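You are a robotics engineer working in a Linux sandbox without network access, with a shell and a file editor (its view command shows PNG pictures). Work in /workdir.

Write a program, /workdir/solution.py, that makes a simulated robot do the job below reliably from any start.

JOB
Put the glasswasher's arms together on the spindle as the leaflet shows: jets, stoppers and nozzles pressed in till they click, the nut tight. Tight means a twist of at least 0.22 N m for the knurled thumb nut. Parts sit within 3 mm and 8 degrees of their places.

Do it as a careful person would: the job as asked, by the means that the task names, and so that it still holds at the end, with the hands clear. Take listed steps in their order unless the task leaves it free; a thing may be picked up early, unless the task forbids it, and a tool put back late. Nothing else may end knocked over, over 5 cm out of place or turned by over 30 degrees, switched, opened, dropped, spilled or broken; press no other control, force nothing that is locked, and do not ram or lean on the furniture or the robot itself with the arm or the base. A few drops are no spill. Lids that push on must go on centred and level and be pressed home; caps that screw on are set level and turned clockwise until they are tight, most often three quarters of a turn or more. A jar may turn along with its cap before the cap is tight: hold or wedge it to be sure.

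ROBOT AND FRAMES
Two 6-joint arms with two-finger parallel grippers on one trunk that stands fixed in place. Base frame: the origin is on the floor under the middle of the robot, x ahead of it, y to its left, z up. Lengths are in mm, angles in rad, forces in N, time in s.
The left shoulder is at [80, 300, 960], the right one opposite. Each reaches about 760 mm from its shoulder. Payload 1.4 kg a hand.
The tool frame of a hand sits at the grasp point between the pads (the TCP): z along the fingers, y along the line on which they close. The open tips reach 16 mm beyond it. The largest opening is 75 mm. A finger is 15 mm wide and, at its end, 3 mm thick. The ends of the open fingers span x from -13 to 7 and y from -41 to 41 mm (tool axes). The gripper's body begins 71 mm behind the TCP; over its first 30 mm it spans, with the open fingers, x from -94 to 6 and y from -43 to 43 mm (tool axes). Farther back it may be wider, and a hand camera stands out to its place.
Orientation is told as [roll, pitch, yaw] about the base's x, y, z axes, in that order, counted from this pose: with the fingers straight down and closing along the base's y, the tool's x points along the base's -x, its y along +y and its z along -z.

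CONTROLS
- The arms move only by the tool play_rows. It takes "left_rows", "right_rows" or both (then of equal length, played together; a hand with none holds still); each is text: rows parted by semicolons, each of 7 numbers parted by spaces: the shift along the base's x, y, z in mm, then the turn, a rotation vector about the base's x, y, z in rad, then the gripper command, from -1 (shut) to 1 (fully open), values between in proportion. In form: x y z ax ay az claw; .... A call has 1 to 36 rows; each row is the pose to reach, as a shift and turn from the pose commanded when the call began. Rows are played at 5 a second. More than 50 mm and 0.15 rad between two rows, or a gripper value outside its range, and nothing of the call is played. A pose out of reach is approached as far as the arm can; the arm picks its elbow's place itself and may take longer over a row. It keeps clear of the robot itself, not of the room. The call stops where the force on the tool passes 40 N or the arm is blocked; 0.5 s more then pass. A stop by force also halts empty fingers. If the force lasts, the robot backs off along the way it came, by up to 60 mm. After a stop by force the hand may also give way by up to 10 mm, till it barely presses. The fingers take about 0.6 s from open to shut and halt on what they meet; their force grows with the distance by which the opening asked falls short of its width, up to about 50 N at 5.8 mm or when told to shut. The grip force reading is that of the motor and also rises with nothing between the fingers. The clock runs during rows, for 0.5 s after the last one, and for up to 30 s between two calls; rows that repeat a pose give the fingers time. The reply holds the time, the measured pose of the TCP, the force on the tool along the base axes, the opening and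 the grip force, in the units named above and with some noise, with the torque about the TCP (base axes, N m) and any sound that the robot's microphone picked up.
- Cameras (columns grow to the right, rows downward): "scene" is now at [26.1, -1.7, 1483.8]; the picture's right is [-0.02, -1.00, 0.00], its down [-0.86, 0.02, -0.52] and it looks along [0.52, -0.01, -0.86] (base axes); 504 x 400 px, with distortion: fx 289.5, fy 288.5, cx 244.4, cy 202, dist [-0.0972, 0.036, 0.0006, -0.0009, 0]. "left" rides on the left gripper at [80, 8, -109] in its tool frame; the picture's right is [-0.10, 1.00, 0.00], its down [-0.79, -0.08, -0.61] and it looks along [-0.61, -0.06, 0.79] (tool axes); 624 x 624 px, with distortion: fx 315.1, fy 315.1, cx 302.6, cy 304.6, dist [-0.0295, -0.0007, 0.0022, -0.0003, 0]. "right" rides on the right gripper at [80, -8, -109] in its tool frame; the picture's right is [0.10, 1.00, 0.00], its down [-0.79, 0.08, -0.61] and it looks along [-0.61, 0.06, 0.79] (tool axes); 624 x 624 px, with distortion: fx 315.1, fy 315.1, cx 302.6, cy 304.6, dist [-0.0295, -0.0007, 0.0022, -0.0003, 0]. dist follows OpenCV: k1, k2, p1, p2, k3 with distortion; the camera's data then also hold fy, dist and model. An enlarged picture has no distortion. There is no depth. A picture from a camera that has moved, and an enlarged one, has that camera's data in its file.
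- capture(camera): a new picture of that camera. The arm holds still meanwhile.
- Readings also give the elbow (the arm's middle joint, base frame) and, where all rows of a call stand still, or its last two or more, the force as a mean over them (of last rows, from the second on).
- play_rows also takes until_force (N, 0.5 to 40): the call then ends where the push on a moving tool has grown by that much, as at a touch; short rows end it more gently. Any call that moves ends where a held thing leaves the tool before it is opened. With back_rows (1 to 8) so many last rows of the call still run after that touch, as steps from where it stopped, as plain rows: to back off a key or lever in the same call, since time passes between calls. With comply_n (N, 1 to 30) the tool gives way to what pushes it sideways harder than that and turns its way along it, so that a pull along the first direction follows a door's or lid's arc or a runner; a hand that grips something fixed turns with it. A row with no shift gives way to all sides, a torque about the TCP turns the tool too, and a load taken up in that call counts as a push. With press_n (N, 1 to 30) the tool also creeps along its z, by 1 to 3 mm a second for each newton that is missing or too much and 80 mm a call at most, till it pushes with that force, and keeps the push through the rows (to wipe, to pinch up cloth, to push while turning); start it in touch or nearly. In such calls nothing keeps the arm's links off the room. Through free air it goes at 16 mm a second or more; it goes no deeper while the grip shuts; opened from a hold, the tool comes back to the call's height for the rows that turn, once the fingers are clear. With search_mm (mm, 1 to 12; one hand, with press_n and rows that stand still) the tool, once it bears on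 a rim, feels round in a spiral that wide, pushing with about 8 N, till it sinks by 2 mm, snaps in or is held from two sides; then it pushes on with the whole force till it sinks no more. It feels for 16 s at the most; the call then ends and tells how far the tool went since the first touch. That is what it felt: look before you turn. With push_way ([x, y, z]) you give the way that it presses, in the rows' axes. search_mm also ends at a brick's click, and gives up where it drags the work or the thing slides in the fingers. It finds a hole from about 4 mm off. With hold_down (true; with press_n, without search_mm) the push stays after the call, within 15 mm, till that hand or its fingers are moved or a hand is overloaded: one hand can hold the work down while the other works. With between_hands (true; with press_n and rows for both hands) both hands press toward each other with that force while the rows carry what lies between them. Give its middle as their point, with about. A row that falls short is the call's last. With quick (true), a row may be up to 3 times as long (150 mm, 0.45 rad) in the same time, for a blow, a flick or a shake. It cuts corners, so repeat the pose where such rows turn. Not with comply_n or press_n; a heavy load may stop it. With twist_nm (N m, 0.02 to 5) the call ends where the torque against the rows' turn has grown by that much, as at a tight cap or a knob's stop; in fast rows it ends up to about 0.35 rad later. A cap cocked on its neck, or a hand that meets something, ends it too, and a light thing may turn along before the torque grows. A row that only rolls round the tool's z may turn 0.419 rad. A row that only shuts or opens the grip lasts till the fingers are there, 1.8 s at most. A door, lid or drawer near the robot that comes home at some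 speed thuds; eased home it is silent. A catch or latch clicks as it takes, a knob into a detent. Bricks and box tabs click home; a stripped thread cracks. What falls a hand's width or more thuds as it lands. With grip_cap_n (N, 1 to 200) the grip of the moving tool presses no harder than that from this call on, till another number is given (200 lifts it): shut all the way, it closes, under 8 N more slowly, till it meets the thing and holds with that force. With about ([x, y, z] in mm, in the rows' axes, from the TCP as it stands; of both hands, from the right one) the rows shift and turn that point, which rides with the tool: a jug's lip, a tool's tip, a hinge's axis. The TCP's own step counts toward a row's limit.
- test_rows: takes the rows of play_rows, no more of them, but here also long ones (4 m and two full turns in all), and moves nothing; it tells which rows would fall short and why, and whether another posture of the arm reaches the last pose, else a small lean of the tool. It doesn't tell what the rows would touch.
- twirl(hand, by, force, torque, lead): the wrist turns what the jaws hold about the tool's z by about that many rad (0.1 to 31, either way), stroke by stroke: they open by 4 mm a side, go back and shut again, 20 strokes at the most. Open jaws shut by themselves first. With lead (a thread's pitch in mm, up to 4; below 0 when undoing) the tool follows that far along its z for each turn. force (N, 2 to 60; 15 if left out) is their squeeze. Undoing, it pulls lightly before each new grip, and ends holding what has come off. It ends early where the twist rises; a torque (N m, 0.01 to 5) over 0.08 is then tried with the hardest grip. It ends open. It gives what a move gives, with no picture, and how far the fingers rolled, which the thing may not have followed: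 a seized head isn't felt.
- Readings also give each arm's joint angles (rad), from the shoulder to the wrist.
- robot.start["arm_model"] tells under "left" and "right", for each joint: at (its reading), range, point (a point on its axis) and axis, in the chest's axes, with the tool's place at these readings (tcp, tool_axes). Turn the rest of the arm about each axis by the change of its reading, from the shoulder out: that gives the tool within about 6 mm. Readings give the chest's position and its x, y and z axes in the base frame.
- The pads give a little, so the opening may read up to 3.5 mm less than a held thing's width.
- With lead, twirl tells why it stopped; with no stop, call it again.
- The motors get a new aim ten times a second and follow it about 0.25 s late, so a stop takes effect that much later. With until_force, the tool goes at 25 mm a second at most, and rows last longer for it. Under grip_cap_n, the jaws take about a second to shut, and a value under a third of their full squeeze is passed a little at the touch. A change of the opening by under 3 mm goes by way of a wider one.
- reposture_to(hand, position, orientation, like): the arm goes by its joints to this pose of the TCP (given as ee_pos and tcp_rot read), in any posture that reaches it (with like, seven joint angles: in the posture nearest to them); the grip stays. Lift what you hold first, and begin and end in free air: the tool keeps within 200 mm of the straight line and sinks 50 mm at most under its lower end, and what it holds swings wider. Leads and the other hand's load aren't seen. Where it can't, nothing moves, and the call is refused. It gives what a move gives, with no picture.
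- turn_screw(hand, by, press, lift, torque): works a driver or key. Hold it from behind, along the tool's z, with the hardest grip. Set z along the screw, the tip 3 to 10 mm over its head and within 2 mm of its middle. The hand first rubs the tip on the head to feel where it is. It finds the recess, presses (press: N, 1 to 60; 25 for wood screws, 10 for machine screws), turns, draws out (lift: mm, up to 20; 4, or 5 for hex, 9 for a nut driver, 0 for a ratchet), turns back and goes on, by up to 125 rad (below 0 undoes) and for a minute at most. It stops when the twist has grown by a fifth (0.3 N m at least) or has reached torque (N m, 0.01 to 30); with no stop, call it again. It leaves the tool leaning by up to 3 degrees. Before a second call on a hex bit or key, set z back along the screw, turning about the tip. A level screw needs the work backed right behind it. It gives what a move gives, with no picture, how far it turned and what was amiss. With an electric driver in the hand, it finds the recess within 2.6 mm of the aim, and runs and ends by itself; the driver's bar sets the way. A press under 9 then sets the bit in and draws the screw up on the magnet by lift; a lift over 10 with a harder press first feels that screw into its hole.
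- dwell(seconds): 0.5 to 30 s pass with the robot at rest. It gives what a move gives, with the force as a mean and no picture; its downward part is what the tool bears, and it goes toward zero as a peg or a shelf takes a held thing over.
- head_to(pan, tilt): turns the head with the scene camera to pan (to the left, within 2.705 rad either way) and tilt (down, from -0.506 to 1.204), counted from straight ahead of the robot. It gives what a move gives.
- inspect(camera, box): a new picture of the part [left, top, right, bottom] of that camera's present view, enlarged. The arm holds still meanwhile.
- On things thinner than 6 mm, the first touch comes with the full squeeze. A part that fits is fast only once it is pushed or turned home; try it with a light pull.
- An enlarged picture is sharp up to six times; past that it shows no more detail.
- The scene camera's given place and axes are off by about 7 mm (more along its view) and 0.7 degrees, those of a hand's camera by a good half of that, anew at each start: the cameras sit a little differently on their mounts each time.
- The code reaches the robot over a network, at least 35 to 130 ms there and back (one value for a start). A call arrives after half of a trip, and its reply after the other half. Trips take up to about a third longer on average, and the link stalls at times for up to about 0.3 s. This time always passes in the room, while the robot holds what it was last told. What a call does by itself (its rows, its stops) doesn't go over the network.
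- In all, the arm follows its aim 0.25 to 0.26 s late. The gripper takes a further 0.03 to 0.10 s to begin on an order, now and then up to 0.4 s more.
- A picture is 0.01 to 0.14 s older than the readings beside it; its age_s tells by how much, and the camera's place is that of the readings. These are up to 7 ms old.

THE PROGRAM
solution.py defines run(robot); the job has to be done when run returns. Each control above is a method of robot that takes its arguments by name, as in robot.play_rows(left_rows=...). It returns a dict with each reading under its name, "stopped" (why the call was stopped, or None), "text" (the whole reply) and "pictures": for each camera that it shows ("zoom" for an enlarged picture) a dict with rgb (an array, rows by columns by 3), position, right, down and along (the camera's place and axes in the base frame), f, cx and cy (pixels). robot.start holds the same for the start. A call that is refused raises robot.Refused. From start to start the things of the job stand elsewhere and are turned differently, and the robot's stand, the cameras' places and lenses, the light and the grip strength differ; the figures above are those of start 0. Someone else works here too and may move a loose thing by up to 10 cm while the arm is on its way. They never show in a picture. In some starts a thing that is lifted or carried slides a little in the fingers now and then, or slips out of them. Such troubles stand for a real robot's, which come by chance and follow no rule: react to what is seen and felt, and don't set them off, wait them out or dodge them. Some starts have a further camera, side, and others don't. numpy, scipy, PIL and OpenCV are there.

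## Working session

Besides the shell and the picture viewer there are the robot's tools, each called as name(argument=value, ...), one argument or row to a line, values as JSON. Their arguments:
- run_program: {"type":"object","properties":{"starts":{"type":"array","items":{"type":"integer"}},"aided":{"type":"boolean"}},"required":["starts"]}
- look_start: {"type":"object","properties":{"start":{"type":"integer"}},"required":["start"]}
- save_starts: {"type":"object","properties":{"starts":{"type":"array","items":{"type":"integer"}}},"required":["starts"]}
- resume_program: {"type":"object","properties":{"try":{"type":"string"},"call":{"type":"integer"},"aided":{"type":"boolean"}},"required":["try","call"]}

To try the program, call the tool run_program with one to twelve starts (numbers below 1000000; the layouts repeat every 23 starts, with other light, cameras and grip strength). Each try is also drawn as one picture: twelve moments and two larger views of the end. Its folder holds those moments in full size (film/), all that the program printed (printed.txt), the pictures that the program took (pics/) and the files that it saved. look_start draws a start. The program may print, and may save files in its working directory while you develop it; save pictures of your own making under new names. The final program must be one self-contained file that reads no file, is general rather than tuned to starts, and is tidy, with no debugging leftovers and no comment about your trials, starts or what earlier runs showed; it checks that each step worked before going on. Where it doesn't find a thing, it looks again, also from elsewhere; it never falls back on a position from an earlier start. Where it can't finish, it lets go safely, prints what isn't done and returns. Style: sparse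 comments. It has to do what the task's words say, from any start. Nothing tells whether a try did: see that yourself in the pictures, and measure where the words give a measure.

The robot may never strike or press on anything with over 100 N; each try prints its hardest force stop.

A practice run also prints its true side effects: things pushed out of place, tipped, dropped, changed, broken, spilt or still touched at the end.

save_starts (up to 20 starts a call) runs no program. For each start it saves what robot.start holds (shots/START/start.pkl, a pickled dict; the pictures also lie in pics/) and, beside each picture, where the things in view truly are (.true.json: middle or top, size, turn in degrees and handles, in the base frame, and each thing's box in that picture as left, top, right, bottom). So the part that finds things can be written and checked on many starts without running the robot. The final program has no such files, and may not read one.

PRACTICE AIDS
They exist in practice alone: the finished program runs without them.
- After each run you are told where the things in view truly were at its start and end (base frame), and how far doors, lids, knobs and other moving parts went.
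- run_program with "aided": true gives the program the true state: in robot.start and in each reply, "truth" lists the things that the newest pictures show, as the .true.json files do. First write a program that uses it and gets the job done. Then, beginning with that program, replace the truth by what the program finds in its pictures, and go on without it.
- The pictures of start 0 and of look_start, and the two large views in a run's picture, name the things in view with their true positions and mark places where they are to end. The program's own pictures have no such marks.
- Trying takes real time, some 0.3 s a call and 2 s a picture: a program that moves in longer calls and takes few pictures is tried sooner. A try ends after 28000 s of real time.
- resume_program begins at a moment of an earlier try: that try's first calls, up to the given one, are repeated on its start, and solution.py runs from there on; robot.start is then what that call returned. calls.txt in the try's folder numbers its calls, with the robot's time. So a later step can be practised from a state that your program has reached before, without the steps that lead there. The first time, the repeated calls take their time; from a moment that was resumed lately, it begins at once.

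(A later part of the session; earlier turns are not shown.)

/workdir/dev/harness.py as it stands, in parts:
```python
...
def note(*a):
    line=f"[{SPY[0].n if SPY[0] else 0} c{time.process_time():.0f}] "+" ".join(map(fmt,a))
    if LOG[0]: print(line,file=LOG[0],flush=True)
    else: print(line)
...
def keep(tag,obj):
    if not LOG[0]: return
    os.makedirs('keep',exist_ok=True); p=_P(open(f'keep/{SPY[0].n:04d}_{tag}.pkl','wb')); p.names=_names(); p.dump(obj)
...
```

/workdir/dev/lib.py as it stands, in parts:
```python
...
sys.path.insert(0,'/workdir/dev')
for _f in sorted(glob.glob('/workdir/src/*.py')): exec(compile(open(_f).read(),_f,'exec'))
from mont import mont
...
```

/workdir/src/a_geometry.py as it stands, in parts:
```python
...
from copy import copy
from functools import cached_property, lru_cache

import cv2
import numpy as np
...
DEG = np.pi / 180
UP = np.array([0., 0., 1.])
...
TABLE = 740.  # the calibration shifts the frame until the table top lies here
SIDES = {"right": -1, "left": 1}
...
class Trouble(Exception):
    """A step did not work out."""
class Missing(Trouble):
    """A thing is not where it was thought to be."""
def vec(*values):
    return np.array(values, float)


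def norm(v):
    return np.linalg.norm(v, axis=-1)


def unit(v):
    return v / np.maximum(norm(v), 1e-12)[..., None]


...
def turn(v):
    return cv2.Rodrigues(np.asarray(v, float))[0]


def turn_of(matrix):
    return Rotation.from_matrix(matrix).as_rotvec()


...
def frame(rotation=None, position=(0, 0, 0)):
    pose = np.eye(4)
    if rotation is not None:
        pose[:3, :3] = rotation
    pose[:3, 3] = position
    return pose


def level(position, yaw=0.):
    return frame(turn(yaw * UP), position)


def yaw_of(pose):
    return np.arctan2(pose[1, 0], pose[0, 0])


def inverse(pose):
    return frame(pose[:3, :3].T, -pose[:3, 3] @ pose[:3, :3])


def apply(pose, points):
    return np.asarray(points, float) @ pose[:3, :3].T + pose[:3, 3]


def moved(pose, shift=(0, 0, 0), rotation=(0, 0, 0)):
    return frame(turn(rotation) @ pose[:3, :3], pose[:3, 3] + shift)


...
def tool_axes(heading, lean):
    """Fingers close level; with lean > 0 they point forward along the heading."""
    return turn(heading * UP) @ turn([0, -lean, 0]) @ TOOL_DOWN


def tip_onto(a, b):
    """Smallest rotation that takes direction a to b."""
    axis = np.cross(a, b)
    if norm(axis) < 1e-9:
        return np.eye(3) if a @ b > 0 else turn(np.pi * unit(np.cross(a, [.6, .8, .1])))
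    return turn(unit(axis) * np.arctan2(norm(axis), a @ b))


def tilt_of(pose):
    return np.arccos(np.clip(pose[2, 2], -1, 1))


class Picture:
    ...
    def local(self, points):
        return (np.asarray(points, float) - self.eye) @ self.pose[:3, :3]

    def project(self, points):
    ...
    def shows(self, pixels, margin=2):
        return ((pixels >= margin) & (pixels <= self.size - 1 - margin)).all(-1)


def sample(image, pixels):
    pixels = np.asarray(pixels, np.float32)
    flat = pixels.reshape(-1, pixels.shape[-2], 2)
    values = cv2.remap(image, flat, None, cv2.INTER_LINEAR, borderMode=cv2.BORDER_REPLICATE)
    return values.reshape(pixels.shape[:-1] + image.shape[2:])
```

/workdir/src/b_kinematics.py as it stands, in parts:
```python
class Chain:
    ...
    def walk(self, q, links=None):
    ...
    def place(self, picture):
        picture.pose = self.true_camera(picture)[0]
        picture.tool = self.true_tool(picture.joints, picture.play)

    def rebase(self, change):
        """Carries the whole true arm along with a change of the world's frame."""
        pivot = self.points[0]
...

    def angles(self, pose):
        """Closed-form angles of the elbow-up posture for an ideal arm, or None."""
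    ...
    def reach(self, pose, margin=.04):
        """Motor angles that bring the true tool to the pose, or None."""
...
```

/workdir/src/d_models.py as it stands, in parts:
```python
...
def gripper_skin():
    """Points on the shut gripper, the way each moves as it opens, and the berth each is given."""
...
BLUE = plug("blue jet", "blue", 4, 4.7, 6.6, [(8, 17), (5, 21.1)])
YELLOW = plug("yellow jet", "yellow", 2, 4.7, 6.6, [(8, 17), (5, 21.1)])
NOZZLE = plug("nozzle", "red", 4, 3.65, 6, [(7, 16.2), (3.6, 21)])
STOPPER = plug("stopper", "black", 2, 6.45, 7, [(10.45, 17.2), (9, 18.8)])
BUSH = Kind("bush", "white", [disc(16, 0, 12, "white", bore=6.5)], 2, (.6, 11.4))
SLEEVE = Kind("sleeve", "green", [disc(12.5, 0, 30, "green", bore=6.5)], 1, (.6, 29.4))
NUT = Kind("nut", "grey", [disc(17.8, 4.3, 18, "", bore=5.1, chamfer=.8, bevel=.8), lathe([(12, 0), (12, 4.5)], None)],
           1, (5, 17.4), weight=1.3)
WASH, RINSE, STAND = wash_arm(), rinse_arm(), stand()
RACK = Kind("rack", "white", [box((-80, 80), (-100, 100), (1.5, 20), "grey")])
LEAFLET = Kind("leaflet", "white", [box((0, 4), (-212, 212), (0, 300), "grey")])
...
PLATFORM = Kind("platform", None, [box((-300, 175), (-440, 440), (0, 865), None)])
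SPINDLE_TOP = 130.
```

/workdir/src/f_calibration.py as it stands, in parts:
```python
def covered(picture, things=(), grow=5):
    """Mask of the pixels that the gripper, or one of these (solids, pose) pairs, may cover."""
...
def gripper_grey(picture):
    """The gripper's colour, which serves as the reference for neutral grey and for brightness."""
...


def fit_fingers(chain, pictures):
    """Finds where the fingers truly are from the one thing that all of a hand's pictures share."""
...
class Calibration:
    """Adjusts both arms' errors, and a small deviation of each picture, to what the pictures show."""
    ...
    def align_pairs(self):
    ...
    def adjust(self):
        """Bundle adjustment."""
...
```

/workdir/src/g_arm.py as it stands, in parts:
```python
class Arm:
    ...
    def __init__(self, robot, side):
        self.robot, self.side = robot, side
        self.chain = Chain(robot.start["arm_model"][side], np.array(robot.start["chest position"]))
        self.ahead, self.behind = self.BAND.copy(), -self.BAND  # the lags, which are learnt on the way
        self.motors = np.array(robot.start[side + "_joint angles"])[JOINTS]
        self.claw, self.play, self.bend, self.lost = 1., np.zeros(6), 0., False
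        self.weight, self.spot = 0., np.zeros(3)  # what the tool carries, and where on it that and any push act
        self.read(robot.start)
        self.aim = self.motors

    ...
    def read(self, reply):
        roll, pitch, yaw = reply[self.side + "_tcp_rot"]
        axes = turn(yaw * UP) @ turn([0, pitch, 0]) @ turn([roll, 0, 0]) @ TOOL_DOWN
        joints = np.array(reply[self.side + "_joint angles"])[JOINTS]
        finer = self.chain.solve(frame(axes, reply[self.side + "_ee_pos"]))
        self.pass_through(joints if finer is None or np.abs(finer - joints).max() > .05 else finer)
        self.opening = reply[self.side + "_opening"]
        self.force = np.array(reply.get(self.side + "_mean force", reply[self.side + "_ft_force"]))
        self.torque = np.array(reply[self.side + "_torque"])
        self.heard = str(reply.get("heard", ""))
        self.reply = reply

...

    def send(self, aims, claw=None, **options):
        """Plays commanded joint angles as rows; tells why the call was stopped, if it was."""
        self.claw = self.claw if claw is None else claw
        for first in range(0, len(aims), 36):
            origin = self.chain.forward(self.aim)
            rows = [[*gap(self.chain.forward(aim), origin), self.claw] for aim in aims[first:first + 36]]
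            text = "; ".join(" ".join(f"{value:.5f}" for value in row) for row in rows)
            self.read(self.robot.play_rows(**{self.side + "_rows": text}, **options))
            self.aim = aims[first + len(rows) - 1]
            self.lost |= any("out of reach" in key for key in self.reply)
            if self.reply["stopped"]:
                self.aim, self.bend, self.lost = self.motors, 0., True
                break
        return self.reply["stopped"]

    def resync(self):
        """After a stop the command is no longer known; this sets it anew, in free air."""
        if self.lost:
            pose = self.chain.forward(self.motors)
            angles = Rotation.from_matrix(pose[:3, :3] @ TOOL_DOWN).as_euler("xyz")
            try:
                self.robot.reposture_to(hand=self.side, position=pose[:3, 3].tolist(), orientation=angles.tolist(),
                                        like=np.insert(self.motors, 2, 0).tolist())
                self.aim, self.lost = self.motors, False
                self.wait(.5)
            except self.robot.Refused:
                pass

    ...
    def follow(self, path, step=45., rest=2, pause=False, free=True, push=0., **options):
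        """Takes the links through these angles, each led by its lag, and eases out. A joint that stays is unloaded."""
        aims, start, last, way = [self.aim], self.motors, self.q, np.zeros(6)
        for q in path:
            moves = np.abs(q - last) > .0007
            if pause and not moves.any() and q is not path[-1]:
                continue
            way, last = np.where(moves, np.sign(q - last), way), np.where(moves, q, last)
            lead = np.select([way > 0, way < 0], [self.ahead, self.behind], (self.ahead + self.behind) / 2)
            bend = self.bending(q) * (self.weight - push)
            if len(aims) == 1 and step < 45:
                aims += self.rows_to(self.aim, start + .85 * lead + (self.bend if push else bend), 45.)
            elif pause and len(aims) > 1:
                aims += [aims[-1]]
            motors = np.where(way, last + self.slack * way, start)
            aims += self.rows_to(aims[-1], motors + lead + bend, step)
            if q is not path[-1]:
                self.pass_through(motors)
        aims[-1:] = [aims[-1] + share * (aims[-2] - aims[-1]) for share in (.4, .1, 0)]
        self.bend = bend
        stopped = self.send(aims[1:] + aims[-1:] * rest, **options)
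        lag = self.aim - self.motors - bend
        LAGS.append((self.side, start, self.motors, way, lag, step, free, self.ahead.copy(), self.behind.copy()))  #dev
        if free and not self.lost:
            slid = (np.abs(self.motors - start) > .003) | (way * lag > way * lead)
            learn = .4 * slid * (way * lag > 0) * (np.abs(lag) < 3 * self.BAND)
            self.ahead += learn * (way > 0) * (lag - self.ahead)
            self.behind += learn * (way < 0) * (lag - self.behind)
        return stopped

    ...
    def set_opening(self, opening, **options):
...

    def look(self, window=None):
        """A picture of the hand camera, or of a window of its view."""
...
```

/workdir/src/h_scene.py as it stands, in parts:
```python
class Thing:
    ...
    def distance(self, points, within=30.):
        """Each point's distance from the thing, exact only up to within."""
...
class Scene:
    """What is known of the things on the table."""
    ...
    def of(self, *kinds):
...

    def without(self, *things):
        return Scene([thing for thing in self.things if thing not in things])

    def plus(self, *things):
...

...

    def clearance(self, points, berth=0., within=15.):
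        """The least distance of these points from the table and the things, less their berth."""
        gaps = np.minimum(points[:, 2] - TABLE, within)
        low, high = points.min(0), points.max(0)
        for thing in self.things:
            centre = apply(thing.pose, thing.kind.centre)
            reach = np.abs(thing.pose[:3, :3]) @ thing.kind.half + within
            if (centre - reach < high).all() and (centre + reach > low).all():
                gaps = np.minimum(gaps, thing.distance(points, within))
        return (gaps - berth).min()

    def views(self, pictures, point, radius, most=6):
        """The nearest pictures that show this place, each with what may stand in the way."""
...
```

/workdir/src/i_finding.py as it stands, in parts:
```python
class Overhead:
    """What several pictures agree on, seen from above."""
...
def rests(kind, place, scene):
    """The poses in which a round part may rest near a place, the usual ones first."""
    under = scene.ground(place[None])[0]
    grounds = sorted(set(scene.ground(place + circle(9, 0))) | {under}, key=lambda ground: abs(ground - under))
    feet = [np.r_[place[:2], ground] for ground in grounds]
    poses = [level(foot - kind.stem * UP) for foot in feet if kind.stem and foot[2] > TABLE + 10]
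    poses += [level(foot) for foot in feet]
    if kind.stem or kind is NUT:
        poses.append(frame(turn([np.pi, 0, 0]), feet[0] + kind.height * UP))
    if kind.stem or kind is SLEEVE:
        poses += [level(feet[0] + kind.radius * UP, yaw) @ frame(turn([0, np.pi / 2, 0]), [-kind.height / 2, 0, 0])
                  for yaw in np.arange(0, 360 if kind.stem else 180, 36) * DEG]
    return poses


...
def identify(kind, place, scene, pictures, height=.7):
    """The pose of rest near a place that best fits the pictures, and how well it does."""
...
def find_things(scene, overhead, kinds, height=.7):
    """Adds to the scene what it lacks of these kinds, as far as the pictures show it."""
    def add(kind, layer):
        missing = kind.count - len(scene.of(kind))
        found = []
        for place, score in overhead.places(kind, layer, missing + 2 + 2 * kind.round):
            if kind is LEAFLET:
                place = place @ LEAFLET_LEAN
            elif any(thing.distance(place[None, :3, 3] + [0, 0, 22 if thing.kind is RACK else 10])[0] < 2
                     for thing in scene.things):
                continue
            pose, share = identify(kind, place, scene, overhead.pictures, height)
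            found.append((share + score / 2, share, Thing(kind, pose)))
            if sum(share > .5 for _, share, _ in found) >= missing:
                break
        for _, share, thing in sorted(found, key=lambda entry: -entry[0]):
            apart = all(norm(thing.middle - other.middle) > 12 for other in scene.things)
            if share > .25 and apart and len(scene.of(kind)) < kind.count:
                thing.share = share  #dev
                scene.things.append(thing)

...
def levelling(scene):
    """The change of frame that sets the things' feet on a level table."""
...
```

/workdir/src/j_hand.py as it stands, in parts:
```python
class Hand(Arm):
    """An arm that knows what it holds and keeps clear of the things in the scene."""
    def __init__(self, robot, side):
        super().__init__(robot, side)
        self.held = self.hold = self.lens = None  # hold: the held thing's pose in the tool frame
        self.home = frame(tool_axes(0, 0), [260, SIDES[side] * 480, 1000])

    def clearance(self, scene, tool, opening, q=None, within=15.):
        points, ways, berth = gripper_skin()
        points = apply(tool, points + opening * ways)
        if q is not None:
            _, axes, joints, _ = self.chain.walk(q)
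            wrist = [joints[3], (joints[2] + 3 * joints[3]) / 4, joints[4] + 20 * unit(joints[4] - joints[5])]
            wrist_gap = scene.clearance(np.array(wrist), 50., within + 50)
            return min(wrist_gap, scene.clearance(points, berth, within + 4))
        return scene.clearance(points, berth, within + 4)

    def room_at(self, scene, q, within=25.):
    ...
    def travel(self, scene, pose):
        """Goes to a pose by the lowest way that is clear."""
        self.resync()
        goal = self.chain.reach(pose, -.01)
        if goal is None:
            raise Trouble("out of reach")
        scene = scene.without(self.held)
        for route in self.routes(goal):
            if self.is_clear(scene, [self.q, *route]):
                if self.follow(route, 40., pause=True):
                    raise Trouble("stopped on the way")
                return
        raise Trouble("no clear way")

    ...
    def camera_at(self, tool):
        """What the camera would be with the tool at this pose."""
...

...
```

View /tmp/m.png

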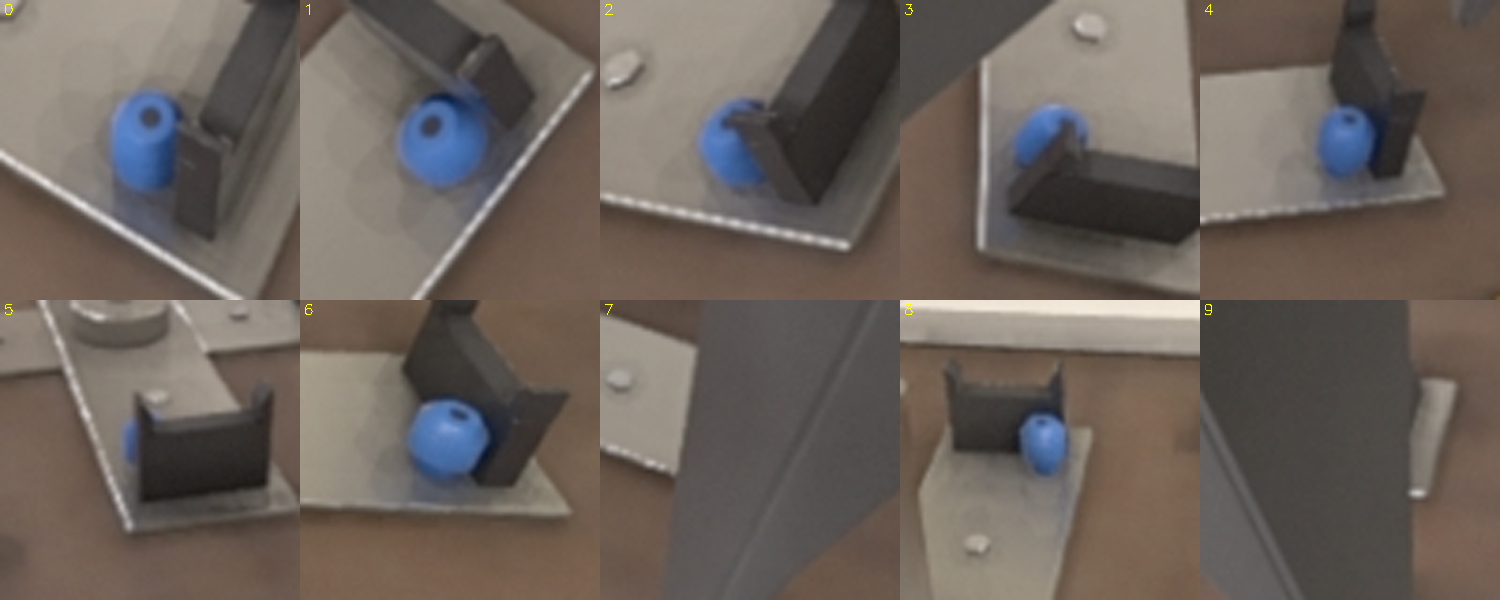

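```bash
cd /workdir; cp -r src /tmp/src_backup; cat > src/k_plans.py <<'E'


PAD = np.array([(6, 16), (-7, 16), (-18, 1), (-28, -10.5), (6, -10.5)])
HEADINGS = np.arange(-180, 180, 15) * DEG


def pad_point(lean, depth):
    """The point of the tool that lies amid the pads, at a depth above their lowest corner."""
    ahead, up = vec(-np.cos(lean), np.sin(lean)), vec(-np.sin(lean), -np.cos(lean))
    heights = PAD @ up - (PAD @ up).min() - depth
    cuts = [a + (b - a) * p / (p - q)
            for a, b, p, q in zip(PAD, np.roll(PAD, -1, 0), heights, np.roll(heights, -1)) if p * q < 0]
    middle, corner = np.mean(cuts, 0), PAD[heights.argmin()]
    off = (middle - corner) @ ahead
    if abs(lean) > 20 * DEG:
        middle = middle - ahead * (off - np.clip(off, -4, 4))
    return vec(middle[0], 0, middle[1])


def sites(kind, pose):
    """Where a thing can be gripped: point, depth of the fingertips below it, width, headings, cost."""
    low, high = kind.waist
    if not kind.round:
        along = yaw_of(pose) + vec(0, np.pi)
        width, hub = 2 * kind.solids[0].high[1], kind.solids[1].high[1]
        for x in (hub + 13, 66, 100)[:3 if kind is WASH else 2]:
            for side in (-1, 1):
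                yield apply(pose, [side * x, 0, 11]), 7.5, width, along, kind.weight * x / 65
        for askew in vec(0, 10, 17, 24, 33, 42, -10, -17, -24, -33, -42) * DEG:
            yield apply(pose, [0, 0, 12]), 8.5, 2 * hub, along + askew, .8 + askew ** 2
    elif abs(pose[2, 2]) < .7:
        along, depth = np.arctan2(pose[1, 2], pose[0, 2]) + vec(0, np.pi), min(kind.radius - 1.8, 6)
        for shift in (0, 2, 3.5):
            yield apply(pose, [0, 0, (low + high) / 2 + shift]), depth, 2 * kind.radius, along, shift / 5
        yield apply(pose, kind.centre), depth, kind.height, along + np.pi / 2, 1.
    else:
        ends = sorted(apply(pose, [(0, 0, low), (0, 0, high)]), key=lambda point: point[2])
        depth = min(high - low - 5, 8)
        yield ends[1] + (3.3 + (high - low) // 20 * 4) * unit(ends[0] - ends[1]), depth, 2 * kind.radius, HEADINGS, 0.


def towing_sites(kind, pose):
    for ring in kind.solids[2:]:
        yield apply(pose, ring.centre + .6 * UP), 3.3, 2 * ring.high[1], HEADINGS, abs(ring.centre[0]) / 100


def squeezed(kind, hold, site):
    """How a thing that lies thus between the pads sits once they have shut on a point of it."""
    hold = hold.copy()
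    point, axis = apply(hold, site), hold[:3, 2]
    if kind.round:
        aligned = unit(axis * ([0, 1, 0] if abs(axis[1]) > .7 else [1, 0, 1]))
        hold[:3, :3] = tip_onto(axis, aligned) @ hold[:3, :3]
    return moved(hold, point * [1, 0, 1] - apply(hold, site))


class Grasp:
    def __init__(self, hand, thing, pose, tool, pinch, width, cost):
        self.hand, self.thing, self.pose = hand, thing, pose
        self.tool, self.pinch, self.width, self.cost = tool, pinch, width, cost
        self.site = apply(inverse(pose) @ tool, pinch)
        self.hold = squeezed(thing.kind, inverse(tool) @ pose, self.site)
        self.opening = self.lift = None


class Goal:
    """Where a thing is to go. It comes down from rise above there and may be let go up to drop above there."""

    play = 3.5  # how far each finger opens to let go

    def __init__(self, kind, poses, rise=30., drop=0.):
        self.kind, self.poses, self.rise, self.drop = kind, poses, rise, drop

    def tools(self, hold):
        """The tool's poses that would put the held thing there, each with a cost of its own."""
        tools = [pose @ inverse(hold) for pose in self.poses]
        if self.kind.round:
            centre, tool = self.poses[0][:3, 3], tools[0]
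            headings = HEADINGS - np.arctan2(-tool[0, 1], tool[1, 1]) if abs(tool[2, 1]) < .5 else []
            tools = [level(centre, heading) @ level(-centre) @ tool for heading in headings]
        return [(0., tool) for tool in tools]


class Stopover(Goal):
    """A free place on the table. A round part may be set down there a little aslant."""

    play = 7.

    def tools(self, hold):
        if not self.kind.round:
            return super().tools(hold)
        rest, tools = self.poses[0], []
        upright = rest[2, 2] > .7
        for lean in np.arange(-40, 53, 3) * DEG:
            axis = tool_axes(0, lean) @ hold[:3, 2]
            slant = (np.arccos(np.clip(axis[2], -1, 1)) - tilt_of(rest)) / DEG / (8 if upright else 25)
            if abs(slant) < 1:
                for heading in HEADINGS if upright else [np.angle(complex(*rest[:2, 2]) / complex(*axis[:2]))]:
                    tool = frame(tool_axes(heading, lean))
                    shift = apply(rest, self.kind.centre) - apply(tool @ hold, self.kind.centre)
                    shift[2] = TABLE - (self.kind.skin @ (tool @ hold)[2, :3]).min() - (tool @ hold)[2, 3]
                    tools.append((3 * slant ** 2, moved(tool, shift)))
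        return tools


def posture_cost(hand, tool):
    """How awkward a pose is for the arm; None if it is plainly out of reach."""
    q = hand.chain.angles(tool)
    if q is None or hand.chain.room(q) < -.15:
        return None
    lean = np.arccos(np.clip(-tool[2, 2], -1, 1))
    return (lean / .6) ** 2 * .5 + .3 * q[5] ** 2 + 5 * max(.3 - hand.chain.room(q), 0)


class Planner:
    """Chooses the hand, the grip and the way of putting down."""

    LEANS = vec(0, 12, 22, 30, 38, 45, -12, -22) * DEG
    STEEP = vec(-33, -28, 48, 51) * DEG

    def __init__(self, hands, scene, shunned=()):
        self.hands, self.scene, self.shunned = hands, scene, shunned
        self.known_grasps, self.known_costs, self.known_puts = {}, {}, {}

    def grasps(self, thing, where=sites):
        """The grasps of a thing that seem within reach, the easiest first."""
        if (thing, where) not in self.known_grasps:
            kind, found = thing.kind, []
            poses = [thing.pose] + [flipped(kind, thing.pose)] * (kind is SLEEVE and not thing.upright)
            for pose in poses:
                for point, depth, width, headings, cost in where(kind, pose):
                    for lean in self.LEANS if thing.upright else np.r_[self.LEANS, self.STEEP]:
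                        pinch = pad_point(lean, depth)
                        for hand, heading in product(self.hands, headings):
                            axes = tool_axes(heading, lean)
                            tool = frame(axes, point - axes @ pinch)
                            if (awkward := posture_cost(hand, tool)) is not None:
                                failed = sum(norm(off[:3]) < 12 and norm(off[3:]) < .4
                                             for off in (gap(tool, other) for other in self.shunned))
                                found.append(Grasp(hand, thing, pose, tool, pinch, width, cost + awkward + 2 * failed))
            self.known_grasps[thing, where] = sorted(found, key=lambda grasp: grasp.cost)
        return self.known_grasps[thing, where]

    def hidden(self, hand, scene, tool, point):
        """Whether something stands between the hand's camera and a point."""
        eye = hand.camera_at(tool).eye
        return scene.clearance(np.linspace(eye, point + 22 * unit(eye - point), 30), within=5.) < 2

    def tightness(self, grasp):
        """The cost of a grasp's tight spots, or None if it cannot be had."""
        if grasp not in self.known_costs:
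            self.known_costs[grasp] = self.check_grasp(grasp)
        return self.known_costs[grasp]

    def check_grasp(self, grasp):
        """Also fills in how far the fingers open and from where they come."""
        hand, tool, kind = grasp.hand, grasp.tool, grasp.thing.kind
        others = self.scene.without(grasp.thing)
        q = hand.chain.reach(tool)
        if q is None:
            return None
        for play in (7, 4.5, 3):
            grasp.opening = grasp.width + 2 * play
            room = hand.clearance(others, tool, grasp.opening, q)
            if room > (1.4 if play > 3 else .7):
                break
        else:
            return None
        if not kind.round:
            points, ways, _ = gripper_skin()
            shut = apply(inverse(grasp.hold), points + grasp.width * ways)
            beside = [solid for solid in kind.solids[:2] if 2 * solid.high[1] != grasp.width]
            if (hand.clearance(Scene([grasp.thing]), tool, grasp.opening) < .5
                    or any(solid.distance(shut).min() < .8 for solid in beside)):
                return None
        for way in (UP, unit(UP - tool[:3, 2]), -tool[:3, 2], unit(UP * .3 - tool[:3, 2] * [1, 1, 0])):
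            grasp.lift = 4 * UP + 36 * way
            poses = [moved(tool, grasp.lift * share) for share in (1, .3, .6)]
            if hand.chain.reach(poses[0]) is None:
                continue
            rooms = [hand.clearance(others, pose, grasp.opening) for pose in poses]
            dragged = min(others.clearance(apply(pose @ grasp.hold, kind.skin)) for pose in poses)
            if min(rooms) > min(room, 2) - .3 and dragged > -1:
                blind = self.hidden(hand, others, poses[0], apply(tool, [0, 0, 10]))
                return (7 - play) / 4 + max(1.8 - room, 0) + max(8 - rooms[0], 0) / 4 + 1.5 * blind + .3 * (way is not UP)
        return None

    def check_put(self, hand, thing, hold, width, tool, goal):
        """The cost of putting down with this pose of the tool, and the height of letting go; or None."""
        key = (hand.side, goal, *(tool[:3] * [50, 50, 50, 2]).round().ravel())
        if key not in self.known_puts:
            self.known_puts[key] = None
            others = self.scene.without(thing)
            lowest, tightest = None, 15.
            for height in np.linspace(goal.rise, 0, int(goal.rise / 9) + 1):
                pose = moved(tool, height * UP)
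                q = hand.chain.reach(pose)
                room = -1 if q is None else hand.clearance(others, pose, width + 2 * goal.play, q)
                if room < (.4 if height == 0 else 1.5):
                    break
                lowest, tightest = height, min(tightest, room + 5 * (height == 0))
            if lowest is not None and lowest <= goal.drop:
                above = moved(tool, max(goal.rise - 15, 0) * UP)
                blind = self.hidden(hand, others, above, (above @ hold)[:3, 3])
                falling = lowest / 25 + 2 * (lowest > 0 and not thing.kind.round)
                self.known_puts[key] = falling + max(6 - tightest, 0) / 3 + 2 * blind, lowest
        return self.known_puts[key]

    def put(self, hand, thing, hold, width, goal, bound=np.inf):
        """The best (cost, pose of the tool at the goal, height of letting go), or None."""
        options = [(cost + awkward, tool) for cost, tool in goal.tools(hold)
                   if (awkward := posture_cost(hand, tool)) is not None]
        best = None
        for cost, tool in sorted(options, key=lambda option: option[0]):
            if cost >= bound:
                break
            checked = self.check_put(hand, thing, hold, width, tool, goal)
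            if checked and cost + checked[0] < bound:
                bound = cost + checked[0]
                best = bound, tool, checked[1]
        return best

    def move(self, things, goal, bound=np.inf):
        """The best (cost, grasp) that takes one of the things to the goal, or anywhere if there is none; or None."""
        best, puts = None, {}
        for grasp in sorted((grasp for thing in things for grasp in self.grasps(thing)), key=lambda grasp: grasp.cost):
            if grasp.cost >= bound:
                break
            if self.known_costs.get(grasp, 0) is None:
                continue
            shape = grasp.hold[:3] * [50, 50, 50, 2]
            key = (grasp.hand.side, *shape[:, 2 * grasp.thing.kind.round:].round().ravel())
            if key not in puts:
                puts[key] = self.put(grasp.hand, grasp.thing, grasp.hold, grasp.width, goal, bound - grasp.cost) if goal else [0.]
            if puts[key] is None or grasp.cost + puts[key][0] >= bound or self.tightness(grasp) is None:
                continue
            if (cost := grasp.cost + self.tightness(grasp) + puts[key][0]) < bound:
                bound, best = cost, (cost, grasp)
        return best

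    def onward(self, thing, pose, goal):
        """What move would tell if the thing lay at another pose."""
        there = Thing(thing.kind, pose)
        return Planner(self.hands, self.scene.without(thing).plus(there)).move([there], goal)

    def stopovers(self, thing, spots, lying=False):
        """Places to set a thing down, spread over the roomiest of these spots."""
        kind, others = thing.kind, self.scene.without(thing)
        rooms = np.min([other.distance(spots + height * UP, 110.) for other in others.things for height in (6, 45)], 0)
        radial = np.min([norm((spots - hand.chain.shoulder)[:, :2]) for hand in self.hands], 0)
        merits = rooms - np.maximum(radial - 400, 0) / 4 - np.abs(spots[:, 1]) / 12
        merits[rooms < min(kind.radius + 18, 40)] = -np.inf
        while merits.max() > -np.inf:
            spot = spots[merits.argmax()]
            merits[norm(spots - spot) < 55] = -np.inf
            if lying:
                for yaw in vec(180, 140, 220, 100, 260) * DEG:
                    yield Stopover(kind, [lying_at(kind, spot, yaw)])
            elif kind.round:
                yield Stopover(kind, [level(spot)])
            else:
                for yaw in vec(0, 25, -25, 50, -50, 75, -75) * DEG:
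                    if others.clearance(apply(level(spot + 10 * UP, yaw), kind.skin) - [0, 0, 8], 0., 20., False) > 10:
                        yield Stopover(kind, [level(spot, yaw), level(spot, yaw + np.pi)])

    def relay(self, thing, goal, spots, future):
        """The best (cost, grasp, stopover) that brings a thing nearer to its goal; or None.

        Its stopover stays clear of what the future scene holds. A part that cannot be stood up at once
        is laid down so that it can be next time.
        """
        if self.move([thing], None) is None:
            return None
        later = Planner(self.hands, future)
        for lying in (False, True)[:1 + (not thing.upright)]:
            found = []
            for stopover in islice(later.stopovers(thing, spots, lying), 40 if lying or not thing.kind.round else 14):
                rest = stopover.poses[0]
                if first := self.move([thing], stopover):
                    then = Stopover(thing.kind, [level(apply(rest, thing.kind.centre) * [1, 1, 0] + TABLE * UP)])
                    if second := (self if goal else later).onward(thing, rest, then if lying else goal):
                        found.append((first[0] + second[0], first[1], stopover))
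                if len(found) == 4:
                    break
            if found:
                return min(found, key=lambda option: option[0])
        return None

    def tow(self, thing, goal):
        """A grasp on a socket, and the change of place that draws a far arm to where it can be lifted; or None."""
        others = self.scene.without(thing)
        grasps = (grasp for grasp in self.grasps(thing, towing_sites) if self.tightness(grasp) is not None)
        for grasp in islice(grasps, 6):
            site = apply(grasp.tool, grasp.pinch)
            inward = unit((grasp.hand.chain.shoulder - site) * [1, 1, 0])
            ways = sorted(product((40, 70, 110), (0, .7, -.7), (0, .3, -.3, .6, -.6)), key=lambda w: w[0] + 150 * abs(w[2]))
            for length, aside, yaw in ways:
                shift = length * turn(aside * UP) @ inward
                changes = [level(site + share * shift, share * yaw) @ level(-site) for share in np.linspace(1, .1, 10)]
                if all(grasp.hand.chain.reach(change @ grasp.tool) is not None
                       and others.clearance(apply(change @ thing.pose, thing.kind.skin), table=False) > 8
                       and grasp.hand.clearance(others, change @ grasp.tool, grasp.opening) > 4 for change in changes):
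                    if self.onward(thing, changes[0] @ thing.pose, goal):
                        return grasp, changes[::-1]
        return None

    def blockers(self, things, goal):
        """Loose parts that stand in the way of moving one of the things, the nearest first."""
        loose = [other for other in self.scene.loose() if other not in things]
        bare = Planner(self.hands, self.scene.without(*loose))
        plan = bare.move(things, goal) or bare.move(things, None)
        if plan is None:
            return []
        grasp = plan[1]
        tools = [grasp.tool, moved(grasp.tool, grasp.lift / 2)]
        if goal and (put := bare.put(grasp.hand, grasp.thing, grasp.hold, grasp.width, goal)):
            tools.append(moved(put[1], put[2] * UP))
        rooms = [min(grasp.hand.clearance(Scene([other]), tool, grasp.opening, table=False) for tool in tools)
                 for other in loose]
        return [loose[k] for k in np.argsort(rooms) if rooms[k] < 3]
E
python - <<'E'
def sub(f,a,b):
    f='/workdir/src/'+f; s=open(f).read(); assert s.count(a)>=1,(f,a); open(f,'w').write(s.replace(a,b))
sub('a_geometry.py','from functools import cached_property, lru_cache\n','from functools import cached_property, lru_cache\nfrom itertools import islice, product\n')
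sub('k_plans.py','others.clearance(apply(level(spot + 10 * UP, yaw), kind.skin) - [0, 0, 8], 0., 20., False) > 10','others.clearance(apply(level(spot, yaw), kind.skin), table=False) > 10')
sub('h_scene.py','''    def clearance(self, points, berth=0., within=15.):
        """The least distance of these points from the table and the things, less their berth."""
        gaps = np.minimum(points[:, 2] - TABLE, within)
''','''    def clearance(self, points, berth=0., within=15., table=True):
        """The least distance of these points from the table and the things, less their berth."""
        gaps = np.minimum(points[:, 2] - TABLE, within) if table else np.full(len(points), within)
''')
sub('h_scene.py','''    def without(self''','''    def loose(self, *kinds):
        return [thing for thing in self.of(*kinds or PARTS) if not thing.fitted]

    def without(self''')
sub('j_hand.py','''    def clearance(self, scene, tool, opening, q=None, within=15.):
        points, ways, berth = gripper_skin()
        points = apply(tool, points + opening * ways)
        if q is not None:
            _, axes, joints, _ = self.chain.walk(q)
            wrist = [joints[3], (joints[2] + 3 * joints[3]) / 4, joints[4] + 20 * unit(joints[4] - joints[5])]
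            wrist_gap = scene.clearance(np.array(wrist), 50., within + 50)
            return min(wrist_gap, scene.clearance(points, berth, within + 4))
        return scene.clearance(points, berth, within + 4)
''','''    def send(self, aims, claw=None, **options):
        stopped = super().send(aims, claw, **options)
        if self.held and (self.opening < self.width - 5 or "left the tool" in str(stopped)):
            raise Missing(self.release())
        return stopped

    def take(self, thing, hold, pinch, width):
        self.held, self.hold, self.pinch, self.width = thing, hold, pinch, width
        self.spot = hold[:3, 3]

    def release(self):
        thing, self.held, self.weight = self.held, None, 0.
        thing.pose = self.pose @ self.hold
        return thing

    def clearance(self, scene, tool, opening, q=None, within=15., table=True):
        points, ways, berth = gripper_skin()
        room = scene.clearance(apply(tool, points + opening * ways), berth, within + 4, table)
        if q is None:
            return room
        joints = self.chain.walk(q)[2]
        wrist = [joints[3], (joints[2] + 3 * joints[3]) / 4, joints[4] + 20 * unit(joints[4] - joints[5])]
        return min(room, scene.clearance(np.array(wrist), 50., within + 50))
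''')
sub('j_hand.py','''        self.held = self.hold = self.lens = None  # hold: the held thing's pose in the tool frame
''','''        self.held = self.hold = self.lens = None  # hold: the held thing's pose in the tool frame
        self.pinch, self.width = np.zeros(3), 60.
''')
sub('d_models.py','SPINDLE_TOP = 130.\n','''SPINDLE_TOP = 130.
FIXTURES = [STAND, RACK, LEAFLET]
PARTS = [WASH, RINSE, BLUE, YELLOW, NOZZLE, SLEEVE, BUSH, NUT, STOPPER]


def flipped(kind, pose):
    return pose @ frame(turn([np.pi, 0, 0]), kind.height * UP)


def lying_at(kind, place, yaw):
    """A round part on its side, its top toward the yaw."""
    return level(place + kind.radius * UP, yaw) @ frame(turn([0, np.pi / 2, 0]), [-kind.height / 2, 0, 0])
''')
sub('l_watch.py','''FIXTURES = [STAND, RACK, LEAFLET]
PARTS = [WASH, RINSE, BLUE, YELLOW, NOZZLE, SLEEVE, BUSH, NUT, STOPPER]
''','')
sub('i_finding.py','''        poses.append(frame(turn([np.pi, 0, 0]), feet[0] + kind.height * UP))
    if kind.stem or kind is SLEEVE:
        poses += [level(feet[0] + kind.radius * UP, yaw) @ frame(turn([0, np.pi / 2, 0]), [-kind.height / 2, 0, 0])
                  for yaw in np.arange(0, 360 if kind.stem else 180, 36) * DEG]
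''','''        poses.append(flipped(kind, level(feet[0])))
    if kind is not BUSH:
        poses += [lying_at(kind, feet[0], yaw) for yaw in np.arange(0, 180 if kind is SLEEVE else 360, 36) * DEG]
''')
sub('i_finding.py','''            elif any(thing.distance(place[None, :3, 3] + [0, 0, 22 if thing.kind is RACK else 10])[0] < 2
                     for thing in scene.things):
''','''            elif any(thing.distance(place[None, :3, 3] + {RACK: 24, STAND: 14}.get(thing.kind, 10) * UP)[0] < 2
                     for thing in scene.things):
''')
sub('g_arm.py','''        self.heard = str(reply.get("heard", ""))
''','''        self.heard += str(reply.get("heard") or "")
''')
sub('g_arm.py','''        self.claw, self.play, self.bend, self.lost = 1., np.zeros(6), 0., False
''','''        self.claw, self.play, self.bend, self.lost, self.heard = 1., np.zeros(6), 0., False, ""
''')
sub('g_arm.py','''        aims, start, last, way = [self.aim], self.motors, self.q, np.zeros(6)
''','''        self.resync()
        aims, start, last, way = [self.aim], self.motors, self.q, np.zeros(6)
''')
sub('g_arm.py','''"""After a stop the command is no longer known; this sets it anew, in free air."""''','''"""After a stop the command is no longer known; this sets it anew."""''')
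sub('g_arm.py','''                self.aim, self.lost = self.motors, False
''','''                self.aim, self.bend, self.lost = self.motors, 0., False
''')
E
cat > src/l_watch.py <<'E'


# The left hand's viewpoints (x, y, z, heading and lean in degrees); the right hand's mirror them.
VIEWPOINTS = [(300, 330, 990, 0, -5), (290, 510, 980, 25, 0), (390, 580, 960, 50, 10), (450, 560, 960, -30, 20),
              (500, 480, 950, 10, 22), (520, 330, 960, -5, 20), (470, 400, 920, -75, 30), (380, 300, 930, -100, -10),
              (450, 230, 940, 65, 5), (510, 170, 960, -25, 25), (480, 80, 950, -70, 30), (400, 60, 950, 15, 20),
              (310, 110, 970, -20, -5)]


class Watch:
    """Both hands, and what their cameras tell of the table."""

    def __init__(self, robot):
        self.hands = [Hand(robot, side) for side in SIDES]
        self.scene = Scene()
        self.spots = None  # points of the table among the things

    @property
    def stand(self):
        return self.scene.of(STAND)[0]

    def lacking(self):
        return [kind for kind in FIXTURES + PARTS if len(self.scene.of(kind)) < kind.count]

    def park(self, hand):
        if norm(gap(hand.pose, hand.home)[:3]) > 40:
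            hand.travel(self.scene, hand.home)

    def take_turn(self, hand):
        for other in self.hands:
            if other is not hand:
                self.park(other)

    def viewpoints(self, shift=(0, 0, 0), swing=0):
        return [(hand, frame(tool_axes(SIDES[hand.side] * (heading + swing) * DEG, lean * DEG),
                             (vec(x, y, z) + shift) * [1, SIDES[hand.side], 1]))
                for hand in self.hands for x, y, z, heading, lean in VIEWPOINTS]

    def viewpoints_near(self, place, count=7):
        def remoteness(viewpoint):
            camera = viewpoint[0].camera_at(viewpoint[1])
            pixel = camera.project(place)
            seen = camera.local(place)[2] > 50 and camera.shows(pixel, 50)
            return norm(camera.eye - place) + 1e3 * (not seen or sample(covered(camera), pixel[None, None])[0, 0])

        viewpoints = self.viewpoints()
        return [viewpoints[k] for k in sorted(np.argsort([remoteness(viewpoint) for viewpoint in viewpoints])[:count])]

    def photograph(self, viewpoints):
        pictures = []
        for hand, pose in viewpoints:
            try:
                self.take_turn(hand)
                hand.travel(self.scene, pose)
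            except Trouble:
                continue
            if hand.opening < 70:
                hand.set_opening(75)
            pictures.append(hand.look())
        return pictures

    def calibrate(self, pictures):
        calibration = Calibration({hand.side: hand.chain for hand in self.hands}, pictures)
        calibration.align_pairs()
        calibration.adjust()
        for hand in self.hands:
            own = [picture for picture in pictures if picture.side == hand.side]
            share = fit_fingers(hand.chain, own)
            note("fingers", hand.side, len(own), share, gap(hand.chain.grip, np.eye(4)))  #dev
            white = np.median([gripper_grey(picture) for picture in own], 0)
            for picture in own:
                picture.white, picture.tool = white, picture.tool @ hand.chain.grip
            hand.lens = own[0]

    def survey(self):
        pictures = self.photograph(self.viewpoints())
        self.calibrate(pictures)
        find_things(self.scene, Overhead(pictures), FIXTURES + PARTS, 3.)
        if len(self.scene.things) < 8:
            raise Trouble("the things are not to be seen")
        change = levelling(self.scene)
        note("levelling", apply(change, [500, 0, 740]) - [500, 0, 740], turn_of(change[:3, :3]) / DEG)  #dev
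        for hand in self.hands:
            hand.chain.rebase(change)
        for picture in pictures:
            picture.pose, picture.tool = change @ picture.pose, change @ picture.tool
        for thing in self.scene.things[1:]:
            thing.pose = change @ thing.pose
        for thing in self.scene.things[1:]:
            thing.pose, share = identify(thing.kind, thing.pose, self.scene.without(thing), pictures)
            note("found", thing, share)  #dev
        find_things(self.scene, Overhead(pictures), FIXTURES + PARTS)
        keep("survey", pictures)  #dev
        if self.lacking():
            self.search(lambda: not self.lacking(), first=1)
        if not self.scene.of(STAND):
            raise Trouble("the stand is not to be seen")
        outline = np.vstack([apply(thing.pose, thing.kind.solids[0].points) for thing in self.scene.things[1:]])
        planes = ConvexHull(outline[:, :2]).equations
        grid = np.array(list(product(range(300, 640, 15), range(-540, 541, 15), [TABLE])))
        self.spots = grid[(grid[:, :2] @ planes[:, :2].T + planes[:, 2] < 0).all(1)]

    def review(self, pictures):
        """Brings what is known of the loose parts up to date."""
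        for thing in self.scene.loose():
            others = self.scene.without(thing)
            if len(others.views(pictures, thing.middle, thing.kind.radius * .7)) >= 3:
                pose, share = identify(thing.kind, thing.pose, others, pictures)
                if share < .25:
                    note("gone", thing, share)  #dev
                    self.scene.things.remove(thing)
                elif norm(apply(pose, thing.kind.centre) - thing.middle) > 2.5 or pose[:3, 2] @ thing.pose[:3, 2] < .95:
                    note("moved", thing, "to", Thing(thing.kind, pose), share)  #dev
                    thing.pose = pose
        known = len(self.scene.things)  #dev
        find_things(self.scene, Overhead(pictures), FIXTURES + PARTS, 1.5)
        note("review", *[f"{fmt(t)} {t.share:.2f}" for t in self.scene.things[known:]], "lacking", [k.name for k in self.lacking()])  #dev
        keep("review", (self, pictures))  #dev

    def search(self, found, place=None, first=0):
        """Looks round a place, then over the whole table from changing viewpoints, till found() says so."""
        rounds = [self.viewpoints(), self.viewpoints((-15, -45, -10), 25), self.viewpoints((-40, 40, 25), -25)][first:]
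        for viewpoints in ([] if place is None else [self.viewpoints_near(place)]) + rounds:
            self.review(self.photograph(viewpoints))
            if found():
                return
E
```

```text
(no output)
```

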